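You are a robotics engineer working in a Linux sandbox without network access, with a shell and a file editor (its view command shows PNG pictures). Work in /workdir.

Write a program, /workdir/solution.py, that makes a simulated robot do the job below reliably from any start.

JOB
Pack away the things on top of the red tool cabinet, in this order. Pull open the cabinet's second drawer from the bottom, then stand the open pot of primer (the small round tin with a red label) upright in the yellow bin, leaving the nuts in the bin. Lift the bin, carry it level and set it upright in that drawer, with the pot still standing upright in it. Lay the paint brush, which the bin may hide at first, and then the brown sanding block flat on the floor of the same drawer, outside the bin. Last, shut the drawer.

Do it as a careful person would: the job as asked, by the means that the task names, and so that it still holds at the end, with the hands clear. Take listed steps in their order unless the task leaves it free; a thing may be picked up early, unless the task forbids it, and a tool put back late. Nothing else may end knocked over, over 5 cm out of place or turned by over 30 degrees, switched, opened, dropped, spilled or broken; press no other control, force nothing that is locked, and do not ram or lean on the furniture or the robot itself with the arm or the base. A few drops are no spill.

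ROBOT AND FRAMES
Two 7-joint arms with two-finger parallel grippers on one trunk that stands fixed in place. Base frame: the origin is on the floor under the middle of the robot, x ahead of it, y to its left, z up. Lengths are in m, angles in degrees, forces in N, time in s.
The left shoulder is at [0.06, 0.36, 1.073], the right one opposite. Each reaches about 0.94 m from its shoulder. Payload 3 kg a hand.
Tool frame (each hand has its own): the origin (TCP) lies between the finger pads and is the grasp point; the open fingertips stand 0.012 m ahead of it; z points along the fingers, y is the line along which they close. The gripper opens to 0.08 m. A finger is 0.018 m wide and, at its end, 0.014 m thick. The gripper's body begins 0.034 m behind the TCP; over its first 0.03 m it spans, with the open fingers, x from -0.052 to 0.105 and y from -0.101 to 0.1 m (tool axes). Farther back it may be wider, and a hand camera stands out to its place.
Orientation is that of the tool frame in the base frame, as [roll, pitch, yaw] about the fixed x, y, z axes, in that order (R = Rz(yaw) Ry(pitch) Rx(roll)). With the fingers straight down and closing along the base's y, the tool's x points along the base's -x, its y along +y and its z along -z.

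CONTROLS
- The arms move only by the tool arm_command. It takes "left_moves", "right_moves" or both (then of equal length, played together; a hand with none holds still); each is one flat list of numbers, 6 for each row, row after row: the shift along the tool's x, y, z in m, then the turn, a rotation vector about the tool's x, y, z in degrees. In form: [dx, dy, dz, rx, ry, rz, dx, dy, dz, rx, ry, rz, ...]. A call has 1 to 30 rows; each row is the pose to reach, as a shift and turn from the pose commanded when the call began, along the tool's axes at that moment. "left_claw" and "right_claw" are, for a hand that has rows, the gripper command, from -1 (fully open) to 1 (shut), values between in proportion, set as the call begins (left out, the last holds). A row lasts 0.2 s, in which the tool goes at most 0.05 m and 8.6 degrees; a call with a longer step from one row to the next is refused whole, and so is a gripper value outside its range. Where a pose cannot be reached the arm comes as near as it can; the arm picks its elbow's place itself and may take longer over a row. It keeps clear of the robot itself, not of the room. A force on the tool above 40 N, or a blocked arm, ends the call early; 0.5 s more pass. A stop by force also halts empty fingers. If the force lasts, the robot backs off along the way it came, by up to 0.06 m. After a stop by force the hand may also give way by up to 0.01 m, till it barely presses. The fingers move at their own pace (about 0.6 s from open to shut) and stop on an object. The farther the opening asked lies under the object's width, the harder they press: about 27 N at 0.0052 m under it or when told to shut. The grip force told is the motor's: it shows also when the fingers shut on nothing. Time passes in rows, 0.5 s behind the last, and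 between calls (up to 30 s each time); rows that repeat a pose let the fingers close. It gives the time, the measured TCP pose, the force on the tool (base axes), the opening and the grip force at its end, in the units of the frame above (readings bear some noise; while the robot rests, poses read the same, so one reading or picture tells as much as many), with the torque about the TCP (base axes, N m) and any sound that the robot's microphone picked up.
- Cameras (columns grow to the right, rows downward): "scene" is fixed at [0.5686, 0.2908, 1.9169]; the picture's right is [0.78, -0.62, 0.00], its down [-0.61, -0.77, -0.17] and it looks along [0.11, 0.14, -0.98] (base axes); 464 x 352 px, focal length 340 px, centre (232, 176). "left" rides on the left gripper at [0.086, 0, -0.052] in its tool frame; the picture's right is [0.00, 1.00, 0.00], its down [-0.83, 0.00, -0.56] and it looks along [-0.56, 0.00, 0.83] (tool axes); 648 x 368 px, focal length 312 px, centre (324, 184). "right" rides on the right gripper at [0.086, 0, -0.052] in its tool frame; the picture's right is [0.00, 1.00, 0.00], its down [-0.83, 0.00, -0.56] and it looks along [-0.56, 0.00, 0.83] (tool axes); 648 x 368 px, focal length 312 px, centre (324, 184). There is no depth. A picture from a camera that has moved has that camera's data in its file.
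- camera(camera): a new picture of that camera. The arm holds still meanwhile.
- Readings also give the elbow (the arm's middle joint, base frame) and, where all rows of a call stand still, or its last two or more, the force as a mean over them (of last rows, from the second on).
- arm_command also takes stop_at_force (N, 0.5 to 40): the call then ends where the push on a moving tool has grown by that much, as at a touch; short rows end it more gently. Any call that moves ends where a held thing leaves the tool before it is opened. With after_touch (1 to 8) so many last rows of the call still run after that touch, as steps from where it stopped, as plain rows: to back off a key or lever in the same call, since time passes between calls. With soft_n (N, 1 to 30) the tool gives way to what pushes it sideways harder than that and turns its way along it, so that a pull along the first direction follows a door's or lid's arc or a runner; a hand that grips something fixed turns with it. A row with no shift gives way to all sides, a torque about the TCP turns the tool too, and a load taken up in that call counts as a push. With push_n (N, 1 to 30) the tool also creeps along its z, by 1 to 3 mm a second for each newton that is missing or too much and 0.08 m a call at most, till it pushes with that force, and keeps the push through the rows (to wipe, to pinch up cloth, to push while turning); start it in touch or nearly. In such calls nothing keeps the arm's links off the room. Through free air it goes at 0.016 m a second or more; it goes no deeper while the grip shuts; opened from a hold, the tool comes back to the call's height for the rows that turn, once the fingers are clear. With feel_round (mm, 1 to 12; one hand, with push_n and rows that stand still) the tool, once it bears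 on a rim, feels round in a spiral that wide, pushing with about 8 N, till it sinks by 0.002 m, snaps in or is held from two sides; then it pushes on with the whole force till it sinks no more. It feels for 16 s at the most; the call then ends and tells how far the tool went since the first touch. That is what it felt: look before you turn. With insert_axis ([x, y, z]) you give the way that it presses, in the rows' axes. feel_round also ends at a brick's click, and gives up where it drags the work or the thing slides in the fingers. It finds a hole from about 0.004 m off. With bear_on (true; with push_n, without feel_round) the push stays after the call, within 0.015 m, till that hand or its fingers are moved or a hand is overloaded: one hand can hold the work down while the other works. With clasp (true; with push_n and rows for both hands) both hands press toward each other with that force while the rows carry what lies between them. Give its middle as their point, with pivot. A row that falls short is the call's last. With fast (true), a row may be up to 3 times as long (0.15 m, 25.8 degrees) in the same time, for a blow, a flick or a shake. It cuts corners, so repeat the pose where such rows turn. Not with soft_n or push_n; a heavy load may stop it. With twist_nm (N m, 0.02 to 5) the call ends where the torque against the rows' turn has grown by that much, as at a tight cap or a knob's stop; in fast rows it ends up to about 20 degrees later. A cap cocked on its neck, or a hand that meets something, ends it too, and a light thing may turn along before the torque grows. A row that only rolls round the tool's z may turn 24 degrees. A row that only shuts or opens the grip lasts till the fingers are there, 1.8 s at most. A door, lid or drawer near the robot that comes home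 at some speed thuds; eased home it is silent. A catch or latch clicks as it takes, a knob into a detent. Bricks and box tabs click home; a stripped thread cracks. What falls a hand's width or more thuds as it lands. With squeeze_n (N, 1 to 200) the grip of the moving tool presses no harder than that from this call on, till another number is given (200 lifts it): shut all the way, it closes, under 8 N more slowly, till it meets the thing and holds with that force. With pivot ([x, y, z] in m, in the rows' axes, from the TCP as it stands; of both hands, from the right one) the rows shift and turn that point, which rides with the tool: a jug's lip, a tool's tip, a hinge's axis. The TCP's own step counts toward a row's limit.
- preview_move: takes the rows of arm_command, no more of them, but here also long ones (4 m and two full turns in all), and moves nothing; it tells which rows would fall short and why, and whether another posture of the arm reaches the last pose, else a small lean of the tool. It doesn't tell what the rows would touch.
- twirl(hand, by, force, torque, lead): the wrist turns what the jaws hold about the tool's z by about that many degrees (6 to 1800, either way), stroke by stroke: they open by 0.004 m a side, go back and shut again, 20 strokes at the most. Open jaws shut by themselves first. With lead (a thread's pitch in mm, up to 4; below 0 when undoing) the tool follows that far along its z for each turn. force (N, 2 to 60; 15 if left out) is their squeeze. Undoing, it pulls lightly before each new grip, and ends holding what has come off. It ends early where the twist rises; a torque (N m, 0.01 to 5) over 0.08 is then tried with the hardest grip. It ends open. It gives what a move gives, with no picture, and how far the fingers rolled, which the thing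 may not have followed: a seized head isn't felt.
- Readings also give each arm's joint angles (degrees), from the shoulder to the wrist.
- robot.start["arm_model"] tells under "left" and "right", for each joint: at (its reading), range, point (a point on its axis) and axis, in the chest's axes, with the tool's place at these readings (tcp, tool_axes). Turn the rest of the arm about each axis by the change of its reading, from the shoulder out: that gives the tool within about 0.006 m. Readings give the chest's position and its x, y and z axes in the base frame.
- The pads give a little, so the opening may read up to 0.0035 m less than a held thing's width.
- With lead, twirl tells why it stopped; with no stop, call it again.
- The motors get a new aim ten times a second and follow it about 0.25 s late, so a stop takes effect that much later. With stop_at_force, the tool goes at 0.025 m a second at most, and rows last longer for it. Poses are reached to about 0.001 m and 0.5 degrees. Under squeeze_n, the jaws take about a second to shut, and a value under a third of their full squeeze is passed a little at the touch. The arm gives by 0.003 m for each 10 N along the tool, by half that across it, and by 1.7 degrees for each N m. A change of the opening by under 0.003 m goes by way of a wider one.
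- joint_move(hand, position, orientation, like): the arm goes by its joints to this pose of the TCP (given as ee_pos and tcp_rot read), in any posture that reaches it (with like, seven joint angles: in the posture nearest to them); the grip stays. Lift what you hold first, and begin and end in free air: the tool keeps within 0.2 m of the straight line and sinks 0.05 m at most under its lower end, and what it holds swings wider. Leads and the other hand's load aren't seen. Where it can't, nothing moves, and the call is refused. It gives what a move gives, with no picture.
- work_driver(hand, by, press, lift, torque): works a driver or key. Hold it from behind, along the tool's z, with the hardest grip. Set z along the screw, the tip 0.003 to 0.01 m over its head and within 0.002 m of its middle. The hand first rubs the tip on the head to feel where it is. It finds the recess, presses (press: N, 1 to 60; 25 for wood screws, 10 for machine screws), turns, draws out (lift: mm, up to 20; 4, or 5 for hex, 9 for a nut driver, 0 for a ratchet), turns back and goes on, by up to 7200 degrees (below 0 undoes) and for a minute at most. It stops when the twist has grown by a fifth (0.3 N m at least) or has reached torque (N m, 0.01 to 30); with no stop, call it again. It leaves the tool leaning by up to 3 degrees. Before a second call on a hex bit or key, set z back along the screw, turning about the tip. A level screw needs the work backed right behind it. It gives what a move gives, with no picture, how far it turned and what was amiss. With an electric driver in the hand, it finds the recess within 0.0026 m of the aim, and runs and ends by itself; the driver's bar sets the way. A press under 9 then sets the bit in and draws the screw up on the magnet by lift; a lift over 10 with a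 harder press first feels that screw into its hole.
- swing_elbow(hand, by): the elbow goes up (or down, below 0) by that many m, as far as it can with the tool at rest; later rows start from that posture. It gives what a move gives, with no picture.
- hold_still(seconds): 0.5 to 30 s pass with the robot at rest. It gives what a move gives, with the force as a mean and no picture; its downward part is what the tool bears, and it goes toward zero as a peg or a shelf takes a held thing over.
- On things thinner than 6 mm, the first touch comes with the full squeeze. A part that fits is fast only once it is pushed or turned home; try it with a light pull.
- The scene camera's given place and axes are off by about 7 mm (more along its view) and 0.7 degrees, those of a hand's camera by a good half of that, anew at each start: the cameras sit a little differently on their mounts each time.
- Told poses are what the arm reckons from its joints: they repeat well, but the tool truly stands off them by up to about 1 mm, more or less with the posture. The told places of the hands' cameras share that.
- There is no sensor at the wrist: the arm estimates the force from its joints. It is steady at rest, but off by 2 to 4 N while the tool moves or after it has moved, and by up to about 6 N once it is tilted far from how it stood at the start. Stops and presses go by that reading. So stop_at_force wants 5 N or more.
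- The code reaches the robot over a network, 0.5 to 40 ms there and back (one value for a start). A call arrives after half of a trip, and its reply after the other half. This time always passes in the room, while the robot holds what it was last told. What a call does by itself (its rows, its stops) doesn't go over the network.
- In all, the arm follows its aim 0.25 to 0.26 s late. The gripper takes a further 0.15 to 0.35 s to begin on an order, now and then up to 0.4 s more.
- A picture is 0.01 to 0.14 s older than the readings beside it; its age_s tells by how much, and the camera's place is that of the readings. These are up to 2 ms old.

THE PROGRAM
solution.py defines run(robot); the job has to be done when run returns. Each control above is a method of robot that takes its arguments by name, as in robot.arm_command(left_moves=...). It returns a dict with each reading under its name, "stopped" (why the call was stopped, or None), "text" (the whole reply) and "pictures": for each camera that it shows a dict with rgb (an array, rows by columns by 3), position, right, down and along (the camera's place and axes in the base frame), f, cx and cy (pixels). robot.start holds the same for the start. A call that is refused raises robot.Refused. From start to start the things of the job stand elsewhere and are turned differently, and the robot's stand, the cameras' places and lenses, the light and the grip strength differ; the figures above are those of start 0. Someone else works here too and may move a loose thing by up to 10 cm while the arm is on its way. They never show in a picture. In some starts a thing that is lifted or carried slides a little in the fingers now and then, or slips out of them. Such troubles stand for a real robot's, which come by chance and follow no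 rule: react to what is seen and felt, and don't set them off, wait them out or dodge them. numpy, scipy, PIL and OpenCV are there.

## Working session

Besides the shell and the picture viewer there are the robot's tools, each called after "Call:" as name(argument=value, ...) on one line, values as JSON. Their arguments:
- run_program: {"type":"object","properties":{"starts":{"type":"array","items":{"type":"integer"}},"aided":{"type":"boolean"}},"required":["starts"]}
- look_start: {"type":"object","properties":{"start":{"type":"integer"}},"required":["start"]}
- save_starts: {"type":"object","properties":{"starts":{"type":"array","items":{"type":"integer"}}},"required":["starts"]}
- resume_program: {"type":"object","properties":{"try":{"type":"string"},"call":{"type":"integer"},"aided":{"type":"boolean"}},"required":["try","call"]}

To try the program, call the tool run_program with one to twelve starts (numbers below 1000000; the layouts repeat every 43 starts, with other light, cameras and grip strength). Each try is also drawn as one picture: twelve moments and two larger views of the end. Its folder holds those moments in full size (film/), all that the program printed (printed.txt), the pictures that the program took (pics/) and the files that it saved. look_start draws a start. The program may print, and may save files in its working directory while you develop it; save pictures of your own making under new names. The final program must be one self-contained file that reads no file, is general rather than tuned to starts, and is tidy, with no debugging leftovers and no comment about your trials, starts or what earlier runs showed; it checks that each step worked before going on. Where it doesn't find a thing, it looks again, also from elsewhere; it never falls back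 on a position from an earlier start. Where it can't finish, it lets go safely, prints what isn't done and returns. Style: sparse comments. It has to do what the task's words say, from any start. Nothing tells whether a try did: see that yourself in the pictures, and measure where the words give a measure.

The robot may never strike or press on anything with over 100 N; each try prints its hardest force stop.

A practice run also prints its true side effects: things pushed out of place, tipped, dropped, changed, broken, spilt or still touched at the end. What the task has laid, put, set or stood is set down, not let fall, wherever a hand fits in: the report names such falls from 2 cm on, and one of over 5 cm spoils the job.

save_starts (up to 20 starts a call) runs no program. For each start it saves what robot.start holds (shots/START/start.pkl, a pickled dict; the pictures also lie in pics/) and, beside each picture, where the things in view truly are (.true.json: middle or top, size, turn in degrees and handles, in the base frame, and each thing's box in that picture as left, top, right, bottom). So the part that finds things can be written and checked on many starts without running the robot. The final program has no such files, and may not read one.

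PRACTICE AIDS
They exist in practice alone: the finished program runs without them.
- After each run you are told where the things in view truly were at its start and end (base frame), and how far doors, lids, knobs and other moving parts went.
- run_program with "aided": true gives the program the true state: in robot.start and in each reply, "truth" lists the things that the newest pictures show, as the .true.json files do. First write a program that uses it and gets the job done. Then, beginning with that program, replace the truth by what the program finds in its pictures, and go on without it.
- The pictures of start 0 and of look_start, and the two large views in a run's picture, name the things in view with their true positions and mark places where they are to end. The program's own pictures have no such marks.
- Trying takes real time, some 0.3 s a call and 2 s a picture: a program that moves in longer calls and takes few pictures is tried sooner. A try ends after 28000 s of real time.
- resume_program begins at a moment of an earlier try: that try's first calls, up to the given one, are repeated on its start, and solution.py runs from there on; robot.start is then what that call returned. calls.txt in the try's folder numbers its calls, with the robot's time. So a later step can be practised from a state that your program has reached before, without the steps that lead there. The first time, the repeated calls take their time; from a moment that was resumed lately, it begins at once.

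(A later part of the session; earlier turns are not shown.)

```bash
cd /workdir && cat > dev/q4.py <<'E'
import re,glob,collections
import numpy as np
n=collections.Counter()
for f in sorted(glob.glob('/workdir/runs/0[123]*_start*/log.txt')):
    for l in open(f):
        m=re.match(r'HELD (\w+) (.*?) \[(.*?)\] tilt (\d+) slid \[(.*?)\] w ([\d.]+)',l)
        if not m: continue
        s=np.array([float(x) for x in m[5].split()]); w=float(m[6]); n[m[2]]+=m[1]=='lifted'
        exp=max(0,(w-.003)/.016)*70*.8+3 if m[2]=='bin' else 0
        if w>0 and (abs(s[2]-exp)>11 or abs(s[0])>9): print(f[14:27],m[1],m[2],m[4],s,w)
print(n)
E
python dev/q4.py | head -50; ls runs/033_start157/pics | sed -n 1,60p | tr '\n' ' '; grep -n -E "OUT|CAB|#4[0-9] |#3[6-9] " runs/033_start167/log.txt | cut -c1-200
```

```text
027_start36/l lifted sanding block 0 [ 3. -0. 14.] 0.0614
031_start95/l lifted sanding block 0 [-6. -0. 19.] 0.0613
031_start95/l advance sanding block 0 [-5. -0. 19.] 0.0612
031_start95/l advance sanding block 1 [-5. -0. 19.] 0.0612
031_start95/l down sanding block 0 [-5.  0. 19.] 0.0612
032_start137/ lifted sanding block 0 [ 0. -0. 20.] 0.0615
032_start137/ advance sanding block 0 [ 1. -0. 20.] 0.0612
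032_start137/ advance sanding block 0 [ 1. -0. 22.] 0.0609
032_start137/ down sanding block 0 [ 0. -0. 22.] 0.0609
033_start157/ lifted bin 0 [-5.  1. 27.] 0.0031
033_start157/ advance bin 16 [ 2. 16. 41.] 0.0081
033_start157/ advance bin 26 [ 4. 31. 52.] 0.0106
033_start157/ advance bin 58 [ 0. 83. 64.] 0.0084
033_start160/ advance bin 5 [10.  9. 16.] 0.0068
033_start160/ advance bin 4 [10.  8. 18.] 0.0068
033_start160/ down bin 0 [10.  5. 12.] 0.0054
Counter({'pot': 63, 'bin': 55, 'sanding block': 52, 'brush': 47})
000_left.json 000_left.png 000_right.json 000_right.png 000_scene.json 000_scene.png 002_left.json 002_left.png 003_right.json 003_right.png 004_scene.json 004_scene.png 012_scene.json 012_scene.png 018_left.json 018_left.png 024_scene.json 024_scene.png 025_scene.json 025_scene.png 060_scene.json 060_scene.png 092_scene.json 092_scene.png 093_scene.json 093_scene.png 102_scene.json 102_scene.png 103_left.json 103_left.png 110_left.json 110_left.png 114_left.json 114_left.png 115_scene.json 115_scene.png 116_left.json 116_left.png 118_left.json 118_left.png 121_left.json 121_left.png 136_scene.json 136_scene.png 137_scene.json 137_scene.png 145_scene.json 145_scene.png 146_left.json 146_left.png 153_left.json 153_left.png 155_left.json 155_left.png 157_left.json 157_left.png 159_left.json 159_left.png 167_left.json 167_left.png 3:CAB find [0.613 0.103] 0.2 [1. 1. 1. 1.] err [4.6 2.7] 0.15
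9:CAB find [0.613 0.104] 0.1 [1. 1. 1. 1.] err [4.5 3.6] 0.13
14:CAB measure [0.611 0.104] -0.1 [0.62 1.   0.85 1.  ] err [3.5 4.1] -0.10
35:  #36 54.5 l arm_c moves=4 claw=1.0 squeeze_n=200 p[0.611, 0.104, 0.543] F[-1.1, -0.5, -1.8] T[0.07, 0.03, 0.19] w0.0266 39.7 q[33, 81, 1, 94, -146, 77, -93] 
36:  #37 57.9 l arm_c moves=14 p[0.452, 0.104, 0.543] F[5.4, -5.4, -12.1] T[0.42, -0.47, 0.35] w0.0263 37.9 q[41, 79, 8, 114, -137, 95, -87] 
37:  #38 60.0 l arm_c moves=4 claw=-0.5 p[0.452, 0.104, 0.543] F[2.3, 0.3, 4.8] T[-0.28, 0.64, 0.04] w0.0602 0.0 q[41, 79, 8, 113, -137, 95, -87] 
38:  #39 60.9 l arm_c moves=2 p[0.426, 0.105, 0.551] F[2.5, 0.5, 5.8] T[-0.21, 0.68, -0.03] w0.0602 0.0 q[42, 78, 9, 117, -136, 97, -85] 
39:  #40 80.2 l arm_c moves=4 claw=-1.0 p[0.426, 0.105, 0.551] F[2.1, 0.6, 6.1] T[-0.32, 0.71, -0.06] w0.0801 0.0 q[42, 78, 9, 117, -136, 97, -85] 
40:  #41 88.7 l joint dq 0.3 p[0.43, 0.101, 0.546] F[1.2, 0.2, 4.8] T[-0.26, 0.65, 0.11] w0.0801 0.0 q[44, 77, 7, 117, -136, 94, -82] 
41:  #42 90.1 l joint dq 0.8 p[0.451, -0.03, 0.554] F[2.5, -0.5, 3.5] T[-0.04, 0.48, 0.08] w0.0801 0.1 q[57, 73, -1, 107, -141, 70, -70] 
42:  #43 91.3 l joint dq 0.5 p[0.427, -0.165, 0.596] F[2.2, -0.4, 3.3] T[-0.09, 0.35, -0.08] w0.0801 0.2 q[68, 68, -7, 97, -147, 48, -59] 
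43:  #44 93.0 l joint dq 0.6 p[0.464, -0.247, 0.722] F[1.9, 0.6, 3.3] T[-0.09, 0.35, -0.13] w0.0801 0.0 q[67, 59, -6, 93, -141, 48, -58] 
44:  #45 94.0 l joint dq 0.2 p[0.49, -0.307, 0.867] F[1.3, -0.2, 4.1] T[0.03, 0.32, 0.04] w0.0801 0.1 q[67, 50, -6, 90, -135, 46, -56] 
45:  #46 95.8 l joint dq 1.0 p[0.502, -0.341, 1.02] F[1.8, -0.6, 4.6] T[-0.01, 0.38, 0.1] w0.0801 0.0 q[66, 41, -5, 86, -129, 45, -55] 
46:  #47 97.6 l joint dq 1.6 p[0.601, -0.25, 1.138] F[2.1, -0.6, 4.1] T[-0.23, 0.4, 0.09] w0.0801 0.0 q[60, 33, -6, 86, -113, 53, -47] 
47:  #48 98.7 l joint dq 1.9 p[0.666, -0.127, 1.234] F[0.5, -0.3, 3.3] T[-0.32, 0.3, 0.16] w0.0801 0.0 q[54, 24, -6, 86, -97, 61, -40] 
48:  #49 99.9 l joint dq 1.8 p[0.691, 0.008, 1.302] F[2.0, 1.1, 3.1] T[-0.41, 0.31, 0.04] w0.0801 0.2 q[49, 16, -8, 86, -82, 70, -31] 
```

```bash
cd /workdir; ls dev runs | head -120; wc -l dev/p*.py; cat dev/mk.sh
```

```text
dev:
aided.py
base0.py
data.py
dbg.py
e1.py
e2.py
e3.py
e4.py
e5.py
ed.py
ev.sh
expbase.py
f4.py
f5.py
fake.py
fin.py
g1.py
g2.py
g3.py
g4.py
g5.py
g6.py
g7.py
g8.py
h1.py
h2.py
k1.py
lg.sh
lib.py
m0.png
m1.png
m2.png
mk.sh
mont.py
old
ov.py
p0_head.py
p1_kin.py
p2_plan.py
p3_arm.py
p4_things.py
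p5_eyes.py
p5_view.py
p6_job.py
p7_run.py
pk.py
q1.py
q2.py
q3.py
q4.py
r1.py
reach.py
rect.py
summ.py
t1.py
t2.py
t3.py
t4.py
t5.py
t6.py
t7.py
util.py
v.png
why.py
x1.py
x2.py
x3.py

runs:
002_start1
005_start4
006_start4
007_start4
008_start4
009_start4
010_start36
011_start36
012_start17
013_start17
014_start6
015_start0
016_start36
017_start36
018_start0
018_start14
018_start2
018_start23
018_start27
018_start8
019_start14
020_start14
021_start14
022_start14
023_start14
024_start14
025_start14
026_start0
026_start8
027_start14
027_start23
027_start36
027_start6
028_start6
029_start49
029_start66
029_start72
029_start78
029_start84
029_start85
030_start49
031_start101
031_start102
031_start104
031_start87
031_start89
031_start91
031_start93
031_start95
031_start96
  121 dev/p0_head.py
  132 dev/p1_kin.py
  187 dev/p2_plan.py
  111 dev/p3_arm.py
  153 dev/p4_things.py
  310 dev/p5_eyes.py
  144 dev/p5_view.py
  374 dev/p6_job.py
  374 dev/p7_run.py
    9 dev/pk.py
 1915 total
cd /workdir/dev
P="p0_head.py p1_kin.py p2_plan.py p3_arm.py p4_things.py p5_view.py p5_eyes.py p6_job.py p7_run.py"
if [ "$1" = final ]; then cat $P | grep -v '  #D$' > ../solution.py; else cat $P dbg.py > ../solution.py; fi
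python -m py_compile ../solution.py && wc -l ../solution.py
```

```bash
cd /workdir; cat dev/p7_run.py
```

```text
class Job(Planner):
    """Does the steps in their order, and looks before and after each."""

    def __init__(self, robot):
        readings = dict(robot.start, **robot.hold_still(seconds=.5))
        super().__init__([Arm(robot, side, readings) for side in SIDES], [Pot(), Bin(), Brush(), Block()])
        self.robot, self.readings = robot, readings

    def go(self, arm, goals):
        """Moves an empty hand to one of some postures, wide of the loose things where it can."""
        goals = np.atleast_2d(goals)
        for grow in (.1, .04, .005, 0):
            space = Space(arm.kin, self.boxes(grow=grow), self.other(arm).body(), arm.riding())
            if grow == 0 or space.room(np.vstack([arm.q, goals])).min() > 0:
                way = space.route(arm.q, goals, 150 if grow else 1500)
                if way:
                    return arm.travel(way)
        raise Trouble(f"no free way for the {arm.side} arm")

    def choose_parking(self):
        """For each arm a folded posture that is out of the way and out of the scene camera's view."""
        eye = self.robot.start["pictures"]["scene"]["position"]
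        watched = apply(self.cabinet, [(x, y, z) for y in np.linspace(-.33, .33, 7) for x, z in (
            (.03, MAT), (.25, MAT), (.47, MAT), (-.3, HANDLE), (-.15, DRAWER_FLOOR))])
        lines = np.linspace(watched, eye, 30)
        for arm in self.arms:
            q = np.array([(a, b, 0, c, 0, 180 - b - c, d) for a in range(-90, 31, 15)
                          for b, c in ((-45, 150), (-60, 150), (-70, 150)) for d in (-60, 0, 60)], float)
            space = Space(arm.kin, furniture(self.cabinet, .375), np.zeros((0, 4)), arm.riding())
            centres, radii, _ = arm.kin.body(q, arm.riding())
            hidden = [(np.linalg.norm(lines[:, :, None] - c, axis=3) < radii).any((0, 2)).mean() for c in centres]
            inward = (np.sign(arm.kin.shoulder[1]) * centres[..., 1] - radii).min(1)
            forward = (apply(inv(self.cabinet), centres)[..., 0] + radii).max(1)
            cost = 8 * np.array(hidden) + 3 * strain(space.room(q)) + 3 * strain(inward, .2) + forward
            arm.parked = q[np.argmin(cost + np.abs(q - arm.q).sum(1) / 2000)]

    def park(self, *arms):
        for arm in sorted(arms or self.arms, key=lambda a: -a.T[0, 3]):
            if np.abs(arm.q - arm.parked).max() > 10:
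                self.go(arm, arm.parked)

    def looks_at(self, target, span, count):
        """Takes a hand camera to several places that see a target, and yields its arm at each."""
        used = []
        for _ in range(count):
            arm, postures = self.viewpoint(target, span, used) or (None, None)
            if arm is None:
                return
            self.park(self.other(arm))
            self.go(arm, postures)
            used.append((arm.T @ arm.mount)[:3, 3])
            yield arm

    def search(self, thing):
        """Looks for a thing with a hand camera from several sides. Tells whether it was seen."""
        LOG("SEARCH", thing.name)  #D
        hints = (thing, self.bin) if thing is self.pot else (thing,)
        spots = [(t.pose[:3, 3], .35) for t in hints if t.pose is not None][:1]
        spots.append((apply(self.cabinet, (.25, 0, MAT)), .45))
        if self.out > .15:
            spots.append((apply(self.cabinet, (.02 - self.out / 2, 0, DRAWER_FLOOR)), .45))
        return any(thing in self.eyes.survey(arm.side) for spot in spots for arm in self.looks_at(*spot, 3))

    def find(self, *things):
        self.park()
        seen = self.eyes.survey()
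        for thing in things:
            if thing not in seen and not self.search(thing):
                raise Trouble(f"the {thing.name} is not to be seen standing on the cabinet or in the drawer")

    def get_bearings(self):
        self.eyes.find_cabinet()
        self.choose_parking()
        self.park()
        if not any(self.eyes.find_cabinet() for _ in range(2)) or not any(
                map(self.eyes.measure_cabinet, self.looks_at(apply(self.cabinet, (.25, 0, MAT)), .47, 4))):
            raise Trouble("the tool cabinet was not found")
        self.park()
        self.eyes.align_scene()
        self.eyes.survey()
        for thing in self.things:
            if thing.pose is None:
                self.search(thing)

    def begin(self, stroke, opening):
        if stroke is None:
            raise Trouble("no arm can make the stroke")
        arm, _, q, note = stroke
        self.park(self.other(arm))
        arm.grip(opening)
        self.go(arm, q)
        return arm, note

    def squeeze(self, arm):
        arm.grip(0, squeeze_n=200)
        self.strength = max(self.strength, float(arm.read("finger_force")))

    def inward(self, way):
        return shift(*self.cabinet[:3, 0] * way)

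    def short_of(self, arm, T):
        """How much farther into the cabinet a tool pose lies than the hand."""
        return self.cabinet[:3, 0] @ (T - arm.T)[:3, 3]

    def check_drawer(self):
        self.park()
        seen = self.eyes.drawer()
        OUT(self, seen)  #D
        if seen is not None and abs(seen + .006 - self.out) > .025:
            self.set_out(seen + .006)

    def run_drawer(self, stroke, out, opening, width, away):
        """Grips the handle or a side wall and runs the drawer to `out`."""
        arm, G = self.begin(stroke, opening)
        if not arm.slide(G, stop_at_force=10):
            arm.grip(0, soft_n=5, squeeze_n=12)
            self.squeeze(arm)
            start = arm.T
            if width / 4 < arm.opening < width + .01:
                arm.slide(self.inward(self.out - out) @ start, step=.012)
            if width / 4 < arm.opening:
                self.set_out(self.out + self.short_of(arm, start))
            arm.grip(opening)
        arm.slide(away(arm.T))

    def draw_out(self, stroke, out):
        arm, (_, dipped, end, _) = self.begin(stroke, 0)
        if not arm.slide(dipped, stop_at_force=8):
            arm.slide(end, step=.012, angle=2)
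            self.set_out(max(self.out, out + .004 + self.short_of(arm, end)))
        arm.slide(self.inward(.03) @ shift(z=.045) @ arm.T)

    @staticmethod
    def first_stroke(plan, outs):
        return next(((stroke, out) for out in outs if (stroke := plan(out))), (None, 0))

    def open_drawer(self):
        self.get_bearings()
        for _ in range(6):
            if self.out < .11:
                self.run_drawer(*self.first_stroke(self.handle_stroke, (.16, .14, .12)), .06, .026,
                                lambda T: T @ shift(z=-.025))
            else:
                self.draw_out(*self.first_stroke(self.hook_stroke, (.365, .35, .335)))
            self.check_drawer()
            if self.out > .325:
                return
        raise Trouble("the drawer did not come open")

    def push_home(self, stroke):
        arm, (_, near, home) = self.begin(stroke, 0)
        clicked = False
        if not arm.slide(near, step=.01, angle=2):
            arm.slide(self.inward(.012) @ home, step=.0015, stop_at_force=15)
            clicked = "click" in self.readings["text"]
        self.set_out(max(0.0, self.short_of(arm, home) - (.01 if clicked else .002)))
        arm.slide(self.inward(-.025) @ arm.T, step=.008)

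    def shut_drawer(self):
        self.find(*self.things)
        if [self.place_of(thing) for thing in self.things] != ["bin"] + ["drawer"] * 3:
            raise Trouble("not all things lie where they belong")
        for _ in range(7):
            stroke = self.shut_stroke()
            if stroke:
                self.push_home(stroke)
            else:
                outs = [out for out in (.22, .24, .26, .29) if out < self.out - .02]
                self.run_drawer(*self.first_stroke(self.wall_stroke, outs), .034, .008, lambda T: shift(z=.04) @ T)
            self.check_drawer()
            if self.out < .003:
                return
        raise Trouble("the drawer did not shut")

    def drag(self, thing, stroke):
        arm, keys = self.begin(stroke, 0)
        before = thing.pose
        LOG("DRAG", thing.name)  #D
        if self.eyes.inspect(arm, thing) and np.less(gap(before, thing.pose), (.025, 10)).all():
            point = apply(inv(before), keys[2][:3, 3])
            above, touch, end = (shift(*apply(thing.pose, point) - keys[2][:3, 3]) @ T for T in keys[1:])
            if not arm.slide(above, stop_at_force=8):
                arm.slide(shift(z=-.008) @ touch, .004, stop_at_force=5)
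                arm.slide(shift(z=arm.T[2, 3] - touch[2, 3]) @ end, .008, 2, push_n=8,
                          insert_axis=(-arm.T[2, :3]).tolist())
                self.put(thing, shift(*(arm.T - touch)[:2, 3]) @ thing.pose)
            arm.slide(shift(z=.04) @ arm.T @ shift(z=-.02))

    def aim(self, thing, plan):
        """Takes the open hand over a thing and fits the plan to what it sees from there. Gives that plan, or None."""
        arm, planned = plan.arm, thing.pose
        self.park(self.other(arm))
        arm.grip(.08)
        self.go(arm, plan.trail[0])
        self.eyes.survey()
        for _ in range(3):
            if not self.eyes.inspect(arm, thing) or not np.less(gap(planned, thing.pose), (.03, 15)).all():
                return None
            plan = self.trace(thing, arm, plan.grasp, plan.place, plan.style, arm.q, guide=plan.trail)
            if plan is None or gap(planned, thing.pose)[0] < .01:
                break
            planned = thing.pose
            arm.slide(plan.path[0])
        return plan

    def take(self, thing, plan):
        """Grips a thing from the hover. Tells whether the fingers hold it."""
        arm, G = plan.arm, plan.path[plan.taken]
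        if plan.grasp.opening < .08:
            arm.grip(plan.grasp.opening)
        if not arm.slide(plan.path[1], stop_at_force=8) and arm.slide(G, stop_at_force=8):
            arm.slide(arm.T @ shift(z=-.001))
        if gap(arm.T, G)[0] < .007:
            self.squeeze(arm)
            if arm.holds() and abs(arm.opening - plan.grasp.width) < .008:
                return True
        self.let_go(plan)
        thing.error = np.inf
        return False

    @staticmethod
    def let_go(plan):
        plan.arm.grip(min(.08, plan.grasp.width + .025))
        plan.arm.slide(plan.arm.T @ shift(z=-.06))

    def advance(self, thing, plan, first, last, **options):
        """Carries a thing along a part of its plan. Tells whether it got there in the fingers."""
        arm, part = plan.arm, slice(first + 1, last + 1)
        stopped = arm.carry(self.space(arm, self.boxes(without=thing)), plan.path[part], plan.trail[part], **options)
        T = arm.T @ inv(plan.hold)
        self.put(thing, flat(*T[:3, 3], yaw_of(T)))
        HELD(self, thing, plan, "advance")  #D
        return not stopped and arm.holds()

    def look_ahead(self, thing, plan):
        """Looks whether anything about the place of a held thing has been moved."""
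        on_top = plan.place[2, 3] > MAT - .1
        near = [t for t in self.things if t is not thing and not self.rides(t, thing)
                and t.pose is not None and (t.pose[2, 3] > MAT - .1) == on_top]
        for camera in ("scene", plan.arm.side) if near else ():
            self.eyes.look_past(camera, thing, near)

    def replan(self, thing, plan, goal):
        """A plan from where a thing is held: to the same place if that is still good, else to another."""
        arm, place, fresh = plan.arm, plan.place, None
        if goal == "bin":
            place = min((T for _, T in self.places(thing, goal)), key=lambda T: gap(T, plan.place)[1], default=None)
        if place is not None:
            fresh = self.trace(thing, arm, plan.grasp, place, plan.style._replace(spin=0), arm.q, True,
                               plan.trail[plan.over:])
        for other in dict.fromkeys([goal, "top"]):
            if fresh is None:
                LOG("REPLAN", other)  #D
                goal = other
                fresh = self.plan_move(thing, self.places(thing, goal, arm), [(0, arm, plan.grasp)], arm.q)
        return fresh, goal

    @staticmethod
    def set_down(thing, arm, height):
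        """Lowers a thing that hangs about so high till it bears."""
        resting = shift(z=-height) @ arm.T
        for _ in range(3):
            before = arm.T[2, 3]
            stopped = arm.slide(shift(z=-.012) @ resting, step=.002, stop_at_force=5 + .9 * thing.weight)
            if not stopped or arm.T[2, 3] < resting[2, 3] + .008 or arm.T[2, 3] > before - .003:
                return

    def transport(self, thing, plan, goal):
        """Lifts a gripped thing, carries it over its place, looks at that once more and lowers it.

        Gives the place, or None if the thing did not get there."""
        arm, first = plan.arm, plan.taken + 1
        arm.slide(plan.path[first], step=.005, angle=1.5)
        HELD(self, thing, plan, "lifted")  #D
        for _ in range(4):
            if arm.holds():
                self.advance(thing, plan, first, plan.over)
            if not arm.holds():
                break
            self.look_ahead(thing, plan)
            plan, goal = self.replan(thing, plan, goal)
            if plan is None:
                break
            first, guard = 0, {"stop_at_force": 8} if goal == "bin" else {}
            if gap(plan.path[plan.over], arm.T)[0] < .025 and self.advance(thing, plan, 0, plan.low, **guard):
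                return plan.place
        return None

    def release(self, thing, plan, place):
        """Sets a thing down at the place that it hangs over, or else where it is, and frees the hand."""
        if plan.arm.holds():
            self.set_down(thing, plan.arm, self.drop_of(thing) if place is None else LOWERING)
            HELD(self, thing, plan, "down")  #D
        thing.fell = not plan.arm.holds()
        if place is None or thing.fell:
            self.put(thing, shift(z=-self.drop_of(thing)) @ thing.pose)
        else:
            self.put(thing, place, .006)
        self.let_go(plan)

    def drop_of(self, thing):
        """How high a held thing hangs over the mat or the drawer's floor."""
        x, _, z = apply(inv(self.cabinet), thing.pose[:3, 3])
        return z - (MAT if x > .03 and z > MAT - .1 else DRAWER_FLOOR)

    def move(self, thing, plan, goal):
        NOTE(self, thing, plan)  #D
        try:
            aimed = self.aim(thing, plan)
        except Trouble:
            aimed = None
        if aimed and self.take(thing, aimed):
            place = None
            try:
                place = self.transport(thing, aimed, goal)
            finally:
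                self.release(thing, aimed, place)
            thing.detours += goal == "top"
        else:
            LOG("FAILED", "aim" if not aimed else "take")  #D
            self.failed.append(plan.path[plan.taken])

    def bring(self, thing, goal):
        """Moves a thing to the bin or the drawer. One that fell there is taken up again and set down properly."""
        needed = (self.bin, self.pot) if thing in (self.bin, self.pot) else (thing,)
        for _ in range(16):
            self.find(*needed)
            if thing is self.bin and self.place_of(self.pot) != "bin":
                raise Trouble("the pot no longer stands in the bin")
            there, fell, thing.fell = self.place_of(thing) == goal, thing.fell, False
            if there and not fell:
                return
            if plan := self.plan_for(thing, goal):
                self.move(thing, plan, goal)
            elif there:
                return
            elif stroke := self.drag_stroke(thing):
                self.drag(thing, stroke)
            elif detour := self.plan_detour(thing, goal):
                self.move(*detour, "top")
            else:
                raise Trouble(f"no arm can move the {thing.name}")
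        raise Trouble(f"the {thing.name} did not get into the {goal}")

    def give_up(self):
        """Frees the hands; loads have been set down by then."""
        try:
            for arm in self.arms:
                arm.grip(arm.opening + .02)
                if arm.parked is not None:
                    self.park(arm)
        except (Trouble, self.robot.Refused) as trouble:
            print(f"An arm stays where it is: {trouble}.")


def run(robot):
    job = Job(robot)
    steps = [("open the drawer", job.open_drawer),
             ("stand the pot in the bin", lambda: job.bring(job.pot, "bin")),
             ("set the bin in the drawer", lambda: job.bring(job.bin, "drawer")),
             ("lay the brush in the drawer", lambda: job.bring(job.brush, "drawer")),
             ("lay the sanding block in the drawer", lambda: job.bring(job.block, "drawer")),
             ("shut the drawer", job.shut_drawer)]
    for i, (_, step) in enumerate(steps):
        try:
            step()
        except (Trouble, robot.Refused) as trouble:
            job.give_up()
            print(f"Stopped: {trouble}. Not done: {', '.join(name for name, _ in steps[i:])}.")
            return
    print("All things are packed away and the drawer is shut.")
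```

```bash
cd /workdir; cat dev/p3_arm.py
```

```text
# ---------------------------------------------------------------- driving the robot

class Trouble(Exception):
    """A step did not work out."""


class Arm:
    """One arm of the real robot. `readings` is shared and always holds the newest reply."""

    def __init__(self, robot, side, readings):
        self.robot, self.side, self.readings = robot, side, readings
        self.kin = Kinematics(side, robot.start)
        self.parked = None
        self.mount = inv(self.T) @ camera_pose(robot.start["pictures"][side])

    def read(self, name):
        return np.array(self.readings[f"{self.side}_{name}"], float)

    @property
    def q(self):
        return self.read("joint angles")

    @property
    def T(self):
        return pose(self.read("ee_pos"), Rotation.from_euler("xyz", self.read("tcp_rot"), degrees=True).as_matrix())

    @property
    def opening(self):
        return float(self.read("grip_width"))

    def holds(self):
        """Whether something keeps the shut fingers apart."""
        return self.opening > .0008

    def riding(self):
        return np.vstack([HAND_BALLS, finger_balls(self.opening)])

    def body(self, q=None):
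        centres, radii, _ = self.kin.body(self.q if q is None else q, self.riding())
        return np.column_stack([centres[0], radii])

    def call(self, control, **arguments):
        reply = getattr(self.robot, control)(**arguments)
        self.readings.update(reply)
        DBG(self, control, arguments, reply)  #D
        return reply["stopped"]

    def rows(self, poses, **options):
        """Plays tool poses as rows; tells why it stopped early, if it did."""
        for i in range(0, len(poses), 30):
            back, rows = inv(self.T), []
            for T in poses[i:i + 30]:
                D = back @ T
                rows += [*D[:3, 3], *Rotation.from_matrix(D[:3, :3]).as_rotvec(degrees=True)]
            stopped = self.call("arm_command", **{self.side + "_moves": [float(v) for v in rows]}, **options)
            if stopped:
                return stopped
        return None

    def slide(self, T, step=0.02, angle=4.0, **options):
        return self.rows(between(self.T, T, step, angle), **options)

    def grip(self, opening, **options):
        claw = float(np.clip(1 - opening / 0.04, -1, 1))
        self.call("arm_command", **{self.side + "_moves": [0.0] * 24, self.side + "_claw": claw}, **options)

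    def step(self, q, depth=0):
        T = self.kin.tool(q)
        try:
            return self.call("joint_move", hand=self.side, position=T[:3, 3].tolist(), like=q.tolist(),
                             orientation=Rotation.from_matrix(T[:3, :3]).as_euler("xyz", degrees=True).tolist())
        except self.robot.Refused as refusal:
            DBG(self, "refused", q, refusal)  #D
            if depth == 2:
                raise Trouble(f"the {self.side} arm refused a move: {refusal}")
            return self.step((self.q + q) / 2, depth + 1) or self.step(q, depth + 1)

    def travel(self, way):
        """Runs along a way in joint space, in pieces short enough for the robot to keep to it."""
        for a, b in zip(way, way[1:]):
            tips = self.kin.frames(np.linspace(a, b, 9))[:, 7, :3, 3]
            length = np.linalg.norm(np.diff(tips, axis=0), axis=1).sum()
            n = int(np.ceil(max(length / 0.16, np.abs(b - a).max() / 40) - .01))
            for q in np.linspace(a, b, n + 1)[1:]:
                stopped = self.step(q)
                if stopped:
                    raise Trouble(f"the {self.side} arm was stopped: {stopped}")

    def carry(self, space, path, trail, **options):
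        """Runs a path in smooth rows, and steers the elbow back to the trail where it would stray."""
        i = 0
        while i < len(path):
            q, j = self.q[None], i
            while j < min(len(path), i + 10) and (j == i or not bends(path, j - 1)):
                q, arrived = self.kin.settle(q, path[j])
                spare, planned = space.room([q[0], trail[j]])
                if not arrived[0] or np.abs(q - trail[j]).max() > 14 or spare < min(planned - .005, .015):
                    break
                j += 1
            if j > i:
                stopped = self.rows(eased([self.T] + path[i:j]), **options)
            else:
                try:
                    stopped = self.step(self.kin.settle(trail[i][None], path[i])[0][0])
                except Trouble:
                    stopped = self.slide(path[i], **options)
            if stopped:
                return stopped
            i = max(j, i + 1)
        return None
```

```bash
cd /workdir; cat dev/p6_job.py
```

```text
# ---------------------------------------------------------------- the job

Plan = namedtuple("Plan", "cost arm grasp hold place style path trail taken over low")
Style = namedtuple("Style", "lift pull spin aside")
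HOVER, LOWERING = 0.09, 0.03


class Planner:
    """Plans moves from what is known of the room."""

    def __init__(self, arms, things):
        self.arms, self.things = arms, things
        self.pot, self.bin, self.brush, self.block = things
        self.cabinet, self.out, self.strength, self.failed = None, 0.0, 0.0, []

    def other(self, arm):
        return self.arms[1 - self.arms.index(arm)]

    def place_of(self, thing):
        if thing.pose is None:
            return None
        if thing is self.pot and self.bin.pose is not None:
            local = apply(inv(self.bin.pose), thing.pose[:3, 3])
            if (np.abs(local) < (*self.bin.half, .03)).all():
                return "bin"
        return "drawer" if thing.pose[2, 3] < MAT - .1 else "top"

    def rides(self, thing, carrier):
        return thing is self.pot and carrier is self.bin and self.place_of(thing) == "bin"

    def put(self, thing, T, error=np.inf):
        """Notes a thing's pose, or with None that it is lost."""
        if self.rides(self.pot, thing):
            self.put(self.pot, None if T is None else T @ inv(thing.pose) @ self.pot.pose)
        thing.pose, thing.error = T, error

    def set_out(self, out):
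        for thing in self.things:
            if thing.pose is not None and thing.pose[2, 3] < MAT - .1:
                thing.pose = shift(*self.cabinet[:3, 0] * (self.out - out)) @ thing.pose
        self.out = out

    def boxes(self, without=None, grow=0.0):
        """The obstacles. Things on the mat may be grown, and then one that is lost fills the whole mat."""
        boxes = furniture(self.cabinet, self.out)
        for thing in self.things:
            if thing.pose is None:
                boxes += [block(self.cabinet, (.03, -.34, MAT), (.49, .34, MAT + thing.height))] * (grow > 0)
            elif thing is not without and not self.rides(thing, without):
                boxes += thing.boxes(grow if self.place_of(thing) == "top" else 0.0)
        return boxes

    def space(self, arm, boxes, riding=HAND_BALLS):
        other = self.other(arm)
        return Space(arm.kin, boxes, other.body(other.parked), riding)

    def tool_gaps(self, poses, boxes, riding):
        """Clearance of the hand, and of fingers and load, which may touch what things stand on."""
        return np.minimum(clearance(poses, np.vstack([HAND_BALLS, HAND_EDGES]), boxes + STAND),
                          clearance(poses, riding, boxes[2:] + STAND))

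    def best_stroke(self, strokes, boxes, enough=8):
        """Of (price, arm, path, note), the best that an arm can run without steering: arm, path, posture, note."""
        found = []
        for price, arm, path, note in sorted(strokes, key=lambda s: s[0]):
            space = self.space(arm, boxes)
            if len(space.postures(path[-1], 24)):
                result = space.follow(space.postures(path[0], 36), path)
                if result:
                    found.append((price + result[0], arm, path, result[1][0], note))
                    if len(found) == enough:
                        break
        return min(found, key=lambda f: f[0])[1:] if found else None

    def across_drawer(self):
        """Arms with places across the drawer's width, priced by how well they lie for the arm."""
        for arm, y in itertools.product(self.arms, (-.2, -.1, 0, .1, .2)):
            aside = abs(y - apply(inv(self.cabinet), arm.kin.shoulder)[1])
            yield abs(aside - .25) / 4 + abs(y) / 5, arm, y

    def handle_stroke(self, out):
        strokes = []
        for (price, arm, y), yaw, roll in itertools.product(self.across_drawer(), (0, -28, 28), (90, -90)):
            G = self.cabinet @ flat(-self.out, y, HANDLE, yaw) @ turn("y", 98) @ turn("z", roll + 180)
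            end = shift(*self.cabinet[:3, 0] * (self.out - out)) @ G
            strokes.append((price + abs(yaw) / 400, arm, through([G @ shift(z=-.04), G, end @ shift(z=-.025)]), G))
        return self.best_stroke(strokes, self.boxes(), 16)

    def hook_stroke(self, out):
        """Shut fingers dip in behind the drawer's front and draw it on."""
        strokes, start = [], DRAWER_FRONT + .026 - self.out
        for (price, arm, y), first, last, spin in itertools.product(
                self.across_drawer(), (-10, -22), (0, 15, 30), (0, 180)):
            keys = [self.cabinet @ pointing(x, y, z, 0, tilt) @ turn("z", spin) for x, z, tilt in (
                (start, .595, first), (start, .547, first), (DRAWER_FRONT + .009 + last / 7000 - out, .547, last))]
            keys.append(shift(*self.cabinet[:3, 0] * .03 + .045 * UP) @ keys[-1])
            strokes.append((price + (last - first) / 400, arm, through(keys), keys))
        return self.best_stroke(strokes, self.boxes(), 12)

    def wall_stroke(self, out):
        """The fingers pinch a side wall of the drawer and run it in to `out`."""
        strokes, way, boxes = [], self.out - out, self.boxes()
        for side, x, tilt, spin in itertools.product((-1, 1), (-.055, -.08, -.11), (-20, -10, 0, 12, 25), (0, 180)):
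            G = self.cabinet @ pointing(x - way, side * WALL, WALL_TOP - .008, 0, tilt) @ turn("z", spin)
            if self.tool_gaps([G, G @ shift(z=-.03), G @ shift(z=-.06)], boxes, finger_balls(.034)).min() > .004:
                end = shift(*self.cabinet[:3, 0] * way) @ G
                path = through([G @ shift(z=-.06), G, end, shift(z=.04) @ end])
                strokes += [(abs(tilt) / 200 + np.linalg.norm(G[:2, 3] - arm.kin.shoulder[:2]) / 8, arm, path, G)
                            for arm in self.arms]
        return self.best_stroke(strokes, furniture(self.cabinet, 0)[:8] + boxes[12:], 16)

    def shut_stroke(self):
        """Shut fingertips push the handle home, leaning further back as it goes in."""
        strokes = []
        for (price, arm, y), first, (last, spin) in itertools.product(
                self.across_drawer(), (-48, -25, -5, 8, 18), ((-48, 0), (-72, 180))):
            keys = [self.cabinet @ pointing(x, y, HANDLE + (.002 if tilt < -20 else -.004), 0, tilt)
                    @ shift(.009, 0, -.012) @ turn("z", spin)
                    for x, tilt in ((-self.out - .028, first if self.out > .08 else last),
                                    (-min(self.out, .025) - .004, last), (-.002, last))]
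            touching = shift(*self.cabinet[:3, 0] * .02) @ keys[0]
            if min(self.tool_gaps(keys[0], self.boxes(), finger_balls(0))[0],
                   clearance(touching, np.vstack([HAND_BALLS, HAND_EDGES]), self.boxes())[0]) > .005:
                strokes.append((price + (first - last) / 400, arm, through(keys), keys))
        return self.best_stroke(strokes, furniture(self.cabinet, 0), 12)

    def drag_stroke(self, thing):
        """A fingertip presses on a thing that lies too far off for a grasp and draws it nearer."""
        strokes, boxes, outline = [], self.boxes(without=thing), thing.balls()
        for arm, point, veer, tilt, length in itertools.product(
                self.arms, thing.press_points, (0, -25, 25, -50, 50), (20, 35, 45, 52), (.16, .1, .05)):
            p = apply(thing.pose, point)
            outward = p - arm.kin.shoulder
            heading = np.degrees(np.arctan2(outward[1], outward[0]))
            way = -length * turn("z", heading + veer)[:3, 0]
            slid = [shift(*way * k) @ thing.pose for k in (.2, .4, .6, .8, 1)]
            gaps = clearance([thing.pose] + slid, outline, boxes[2:])
            reach = np.linalg.norm((outward + way)[:2])
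            if gaps[1:].min() < min(gaps[0], .015) or gaps[-1] < .015 or not self.on_mat(slid[-1], outline):
                continue
            keys = [pointing(*q, heading + 180, t) @ shift(.009, 0, -.012) for q, t in (
                (p + .05 * UP + .1 * way + turn("z", heading)[:3, 0] * -tilt / 1500, tilt), (p + .012 * UP, tilt),
                (p, tilt), (p + way, max(10, tilt - 220 * length)))]
            price = 4 * max(reach - .68, 0) + tilt / 100 + abs(veer) / 200 + 3 * abs(point[0]) + strain(gaps[-1], .05)
            if reach < .9 and self.tool_gaps(keys, boxes, finger_balls(0)).min() > .002:
                strokes.append((price, arm, through(keys), keys))
        return self.best_stroke(strokes, boxes, 5)

    def on_mat(self, T, outline):
        points = apply(inv(self.cabinet) @ T, outline[:, :3])
        return (np.abs(points[:, :2] - (.26, 0)) < (.205, .315)).all()

    def places_in_bin(self):
        return [(0.0, self.bin.pose @ flat(0, 0, NUTS, yaw)) for yaw in range(0, 360, 10)]

    def places_in_drawer(self, thing):
        """Priced so that the bin takes the far end and each thing leaves room for the next."""
        front = DRAWER_FRONT - self.out
        later = [t for t in (self.brush, self.block) if self.place_of(t) == "top"]
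        shoulders = [apply(inv(self.cabinet), self.nearest_arm(t.pose).kin.shoulder)[1] for t in later]
        far_end = -np.sign(np.mean(shoulders)) if later else 1.0
        places = []
        for x, y, yaw in itertools.product(front / 2 + np.arange(-.06, .061, .03) - .002, np.arange(-.21, .211, .02),
                                           range(0, 360, 90 if thing is self.bin else 30)):
            T = self.cabinet @ flat(x, y, DRAWER_FLOOR, yaw)
            if thing is self.bin:
                price = 4 * (.21 - far_end * y)
            else:
                price = abs(np.sin(np.radians(2 * yaw))) / 8
            places.append((price + abs(x - front / 2), T))
        places = self.free_places(thing, places)
        if thing is self.brush and self.block in later:
            spots = np.array([T for _, T in self.free_places(self.block, self.places_in_drawer(self.block))])
            hands = spots @ pointing(0, 0, .017, 0, 0)
            hands = hands[self.tool_gaps(hands, self.boxes(), finger_balls(.08)) > .012]
            outline = np.vstack([finger_balls(.08), moved(pointing(0, 0, .017, 0, 0), self.block.balls())])
            x, y = thing.half
            places = [(price + 2 * strain((clearance(hands, outline, [block(T, (-x, -y, 0), (x, y, .1))]) > .02).mean()
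                                          if len(hands) else 0, .4), T) for price, T in places]
        return places

    def places_on_top(self, thing, arm):
        """Other free places on the mat, priced by their distance from the arm that is to take the thing on."""
        places, outline = [], thing.balls()
        for x, y, spin in itertools.product(np.arange(.11, .42, .03), np.arange(-.27, .271, .03), range(-90, 91, 15)):
            T = flat(*apply(self.cabinet, (x, y, MAT)), yaw_of(thing.pose) + spin)
            reach = np.linalg.norm((T[:3, 3] - arm.kin.shoulder)[:2])
            way = np.linalg.norm(T[:3, 3] - thing.pose[:3, 3])
            if self.on_mat(T, outline) and (way > .035 or thing is self.bin and abs(spin) > 20):
                places.append((8 * max(reach - .66, 0) + way, T))
        return self.free_places(thing, places, ample=.05)

    def free_places(self, thing, places, ample=.025):
        gaps = clearance([T for _, T in places], thing.balls(), self.boxes(without=thing)[2:])
        return [(price + strain(g, ample), T) for (price, T), g in zip(places, gaps) if g > .01]

    def nearest_arm(self, T):
        return min(self.arms, key=lambda arm: np.linalg.norm(T[:3, 3] - arm.kin.shoulder))

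    def carry_way(self, arm, A, B, style):
        """Upright poses of a thing from A to over B, and from there to just above B."""
        a, b, yaw = A[:3, 3], B[:3, 3], yaw_of(A)
        end = yaw + wrap(yaw_of(B) - yaw) + style.spin
        inward = unit((arm.kin.shoulder - a) * (1, 1, 0))
        height = style.lift + (MAT if max(a[2], b[2]) > MAT - .1 else DRAWER_FLOOR)
        keys = [(*a, yaw)]
        if a[2] < height - .008:
            keys += [(*a[:2], min(a[2] + .02, height), yaw), (*(a + style.pull * inward)[:2], height, yaw)]
        height = keys[-1][2]
        if a[2] > MAT - .1 > b[2]:
            y = np.clip(apply(inv(self.cabinet), b)[1] + style.aside, -.24, .24)
            keys.append((*apply(self.cabinet, (-.165, y, height)), (yaw + 2 * end) / 3))
            height = .58
        keys.append((*b[:2], height, end))
        return level_way(keys), level_way([keys[-1], (*b[:2], b[2] + LOWERING, end)])[1:]

    def trace(self, thing, arm, grasp, place, style, start=None, held=False, guide=None):
        """The whole course of one way to move a thing, or None. It begins at the hover unless the thing is held."""
        boxes = self.boxes(without=thing)
        over, down = self.carry_way(arm, thing.pose, place, style)
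        riding = np.vstack([finger_balls(grasp.width), moved(inv(grasp.T), thing.balls())])
        gaps = self.tool_gaps([T @ grasp.T for T in over + down], boxes, riding)
        if (gaps < np.minimum(.007, gaps[0] - .001 + .004 * np.arange(len(gaps)))).any():
            return None
        hold = thing.hold(grasp, self.strength)
        G, rest = thing.pose @ grasp.T, place @ hold
        reach = [arm.T] if held else through([G @ shift(z=-HOVER), G])
        carried = reach + [T @ hold for T in over[1:] + down]
        path = carried + through([rest, rest @ shift(z=-.06)])
        space = self.space(arm, boxes)
        if not all(len(arm.kin.postures(T, 30)) for T in path[::2]):
            return None
        starts = space.postures(path[0], 40) if start is None else arm.kin.settle(start[None], path[0], 8)[0]
        result = space.follow(starts, path, free=range(len(reach) + (not held), len(carried)))
        if result is None and guide is not None:
            result = space.retrace(guide, path)
        if result is None:
            return None
        cost = result[0] + strain(gaps, .03).mean() + len(path) / 150
        if thing.press_points and self.bin.pose is not None:
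            cost += strain(min(np.linalg.norm((T - self.bin.pose)[:2, 3]) for T in over) - .12, .15)
        return Plan(cost, arm, grasp, hold, place, style, path, result[1],
                    len(reach) - 1, len(carried) - len(down) - 1, len(carried) - 1)

    def grips(self, thing):
        """The ways in which an arm can take a thing where it stands, as (price, arm, grasp)."""
        boxes, grasps, found = self.boxes(without=thing), thing.grasps(), []
        poses = thing.pose @ np.array([g.T for g in grasps])
        fingers = finger_balls(max(g.opening for g in grasps))
        gaps = np.min([self.tool_gaps(poses @ shift(z=-d), boxes, fingers) for d in (0, .03, .06)], 0)
        for arm in self.arms:
            space = self.space(arm, boxes)
            for grasp, G, spare in zip(grasps, poses, gaps):
                if spare > .002:
                    room = space.best_room(G, G @ shift(z=-HOVER))
                    if room > 0:
                        tried = sum(np.less(gap(G, F), (.03, 20)).all() for F in self.failed)
                        found.append((grasp.price + strain(spare, .02) + strain(room, .04) + tried, arm, grasp))
        return found

    def styles(self, thing, place):
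        into_bin = thing is self.pot and abs(place[2, 3] - MAT) > .005
        lifts = (.16, .145) if into_bin else (.04, .06, .145)
        asides = (0, -.15, .15) if place[2, 3] < MAT - .1 else (0,)
        change = wrap(yaw_of(place) - yaw_of(thing.pose))
        spins = (0, -360 * np.sign(change)) if abs(change) > 60 else (0,)
        return [Style(lift, pull, spin, aside) for pull, aside in itertools.product((.02, .1), asides)
                for spin in spins for lift in lifts]

    def plan_move(self, thing, places, grips, start=None, effort=70):
        """The best way found to take a thing to one of the priced places. With `start` it is held already."""
        if not places or not grips:
            return None
        boxes = self.boxes(without=thing)
        spaces = {arm: self.space(arm, boxes) for arm in self.arms}
        spots = np.array([T for _, T in places])
        yaws = yaw_of(spots.transpose(1, 2, 0))
        gaps = np.array([self.tool_gaps(spots @ grasp.T, boxes, finger_balls(min(.08, grasp.width + .025)))
                         for _, _, grasp in grips])
        prices = np.add.outer([g[0] for g in grips], [p[0] for p in places])
        prices += strain(gaps, .02) + np.abs(wrap(yaws - yaw_of(thing.pose))) / 600
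        queue, best = np.where(gaps > .005, prices, np.inf), None
        while effort > 0:
            g, p = np.unravel_index(np.argmin(queue), queue.shape)
            if queue[g, p] + .45 >= (best.cost if best else np.inf):
                break
            _, arm, grasp = grips[g]
            plan, styles = None, self.styles(thing, spots[p])
            over = shift(z=min(MAT + styles[0].lift - spots[p, 2, 3], .2)) @ spots[p]
            room = spaces[arm].best_room(spots[p] @ grasp.T, over @ grasp.T)
            if room > 0:
                plan = next(filter(None, (self.trace(thing, arm, grasp, spots[p], style, start, start is not None)
                                          for style in styles)), None)
            effort -= .03 if room <= 0 else 5 if plan else 2
            if plan:
                plan = plan._replace(cost=prices[g, p] + plan.cost + strain(room, .03))
                best = plan if best is None or plan.cost < best.cost else best
            alike = np.exp(-np.linalg.norm(spots[:, :3, 3] - spots[p, :3, 3], axis=1) / .08
                           - np.abs(wrap(yaws - yaws[p])) / 30)
            queue[g] += alike * (.4 if room > 0 else .1)
            queue[g, p] = np.inf
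        return best

    def can_fill(self, arm, bin_pose):
        """How freely the arm could lower the pot into a bin that stands there."""
        space = self.space(arm, furniture(self.cabinet, self.out))
        poses = [bin_pose @ pointing(.05, 0, .079, yaw, 10) for yaw in (90, -90)]
        return max(space.best_room(T, shift(z=.135) @ T) for T in poses)

    def out_of_the_way(self, places, thing, ample):
        """The places, made dearer where they lie between a thing and its nearest arm."""
        p = thing.pose[:3, 3]
        wrist = p + .6 * ample * unit((self.nearest_arm(thing.pose).kin.shoulder - p) * (1, 1, 0))
        return [(price + 8 * max(ample - np.linalg.norm(T[:3, 3] - wrist), 0), T) for price, T in places]

    def places_for_bin(self, arm):
        """Places on the mat where an arm can fill the bin."""
        places = sorted(self.out_of_the_way(self.places_on_top(self.bin, arm), self.pot, .28), key=lambda p: p[0])
        return [(price + strain(room, .08), T) for price, T in places[:300] if (room := self.can_fill(arm, T)) > .02]

    def places(self, thing, goal, arm=None):
        if goal == "bin":
            return self.places_in_bin() if self.bin.pose is not None else []
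        if goal == "drawer":
            return self.places_in_drawer(thing)
        return self.places_on_top(thing, arm or self.nearest_arm(thing.pose))

    def plan_for(self, thing, goal):
        return self.plan_move(thing, self.places(thing, goal), self.grips(thing))

    def detours(self, thing, goal):
        """Things whose move on the mat may open the way for a thing, each with places for it."""
        if goal == "bin":
            for arm in self.arms:
                yield self.bin, self.places_for_bin(arm)
                if arm is self.nearest_arm(thing.pose) or self.can_fill(arm, self.bin.pose) > 0:
                    yield thing, self.places_on_top(thing, arm)
        elif thing is self.brush and self.place_of(self.block) == "top":
            yield self.block, self.out_of_the_way(self.places(self.block, "top"), thing, .22)
        else:
            yield thing, self.places(thing, "top")

    def plan_detour(self, thing, goal):
        """The thing to move on the mat first, with its plan, such that the way to the goal is best after it."""
        found = []
        for other, places in self.detours(thing, goal):
            plan = self.plan_move(other, places, self.grips(other))
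            if plan:
                before = other.pose, other.error
                self.put(other, plan.place)
                after = self.plan_for(thing, goal)
                self.put(other, *before)
                found.append((plan.cost + (after.cost if after else 10) + 3 * other.detours, other, plan))
        return min(found, key=lambda f: f[0])[1:] if found else None

    def viewpoint(self, target, span, used=()):
        """An arm and its postures that aim the hand camera at a target from `span` away, far from used places."""
        boxes, options = self.boxes(), []
        for arm, heading, lean in itertools.product(self.arms, range(0, 360, 30), (-30, -15, 0, 15, 30)):
            T = pointing(0, 0, 0, yaw_of(self.cabinet) + heading, 34 - lean)
            eye = target - span * (T @ arm.mount)[:3, 2]
            T = shift(*eye - (T @ arm.mount)[:3, 3]) @ T
            ray = np.linspace(eye, target, 20)[:-2]
            if min(distance(ray, box).min() for box in boxes[:17] + STAND) > .01:
                space = self.space(arm, boxes, arm.riding())
                q = space.postures(T, 24)
                if len(q):
                    price = strain(space.room(q)) + np.abs(q - arm.q).sum(1) / 800 + abs(lean) / 100
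                    price += abs(np.sin(np.radians(heading)))
                    price += sum(3 * strain(np.linalg.norm(eye - e), .3) for e in used)
                    options.append((price.min(), arm, q[np.argsort(price)[:3]]))
        return min(options, key=lambda o: o[0])[1:] if options else None
```

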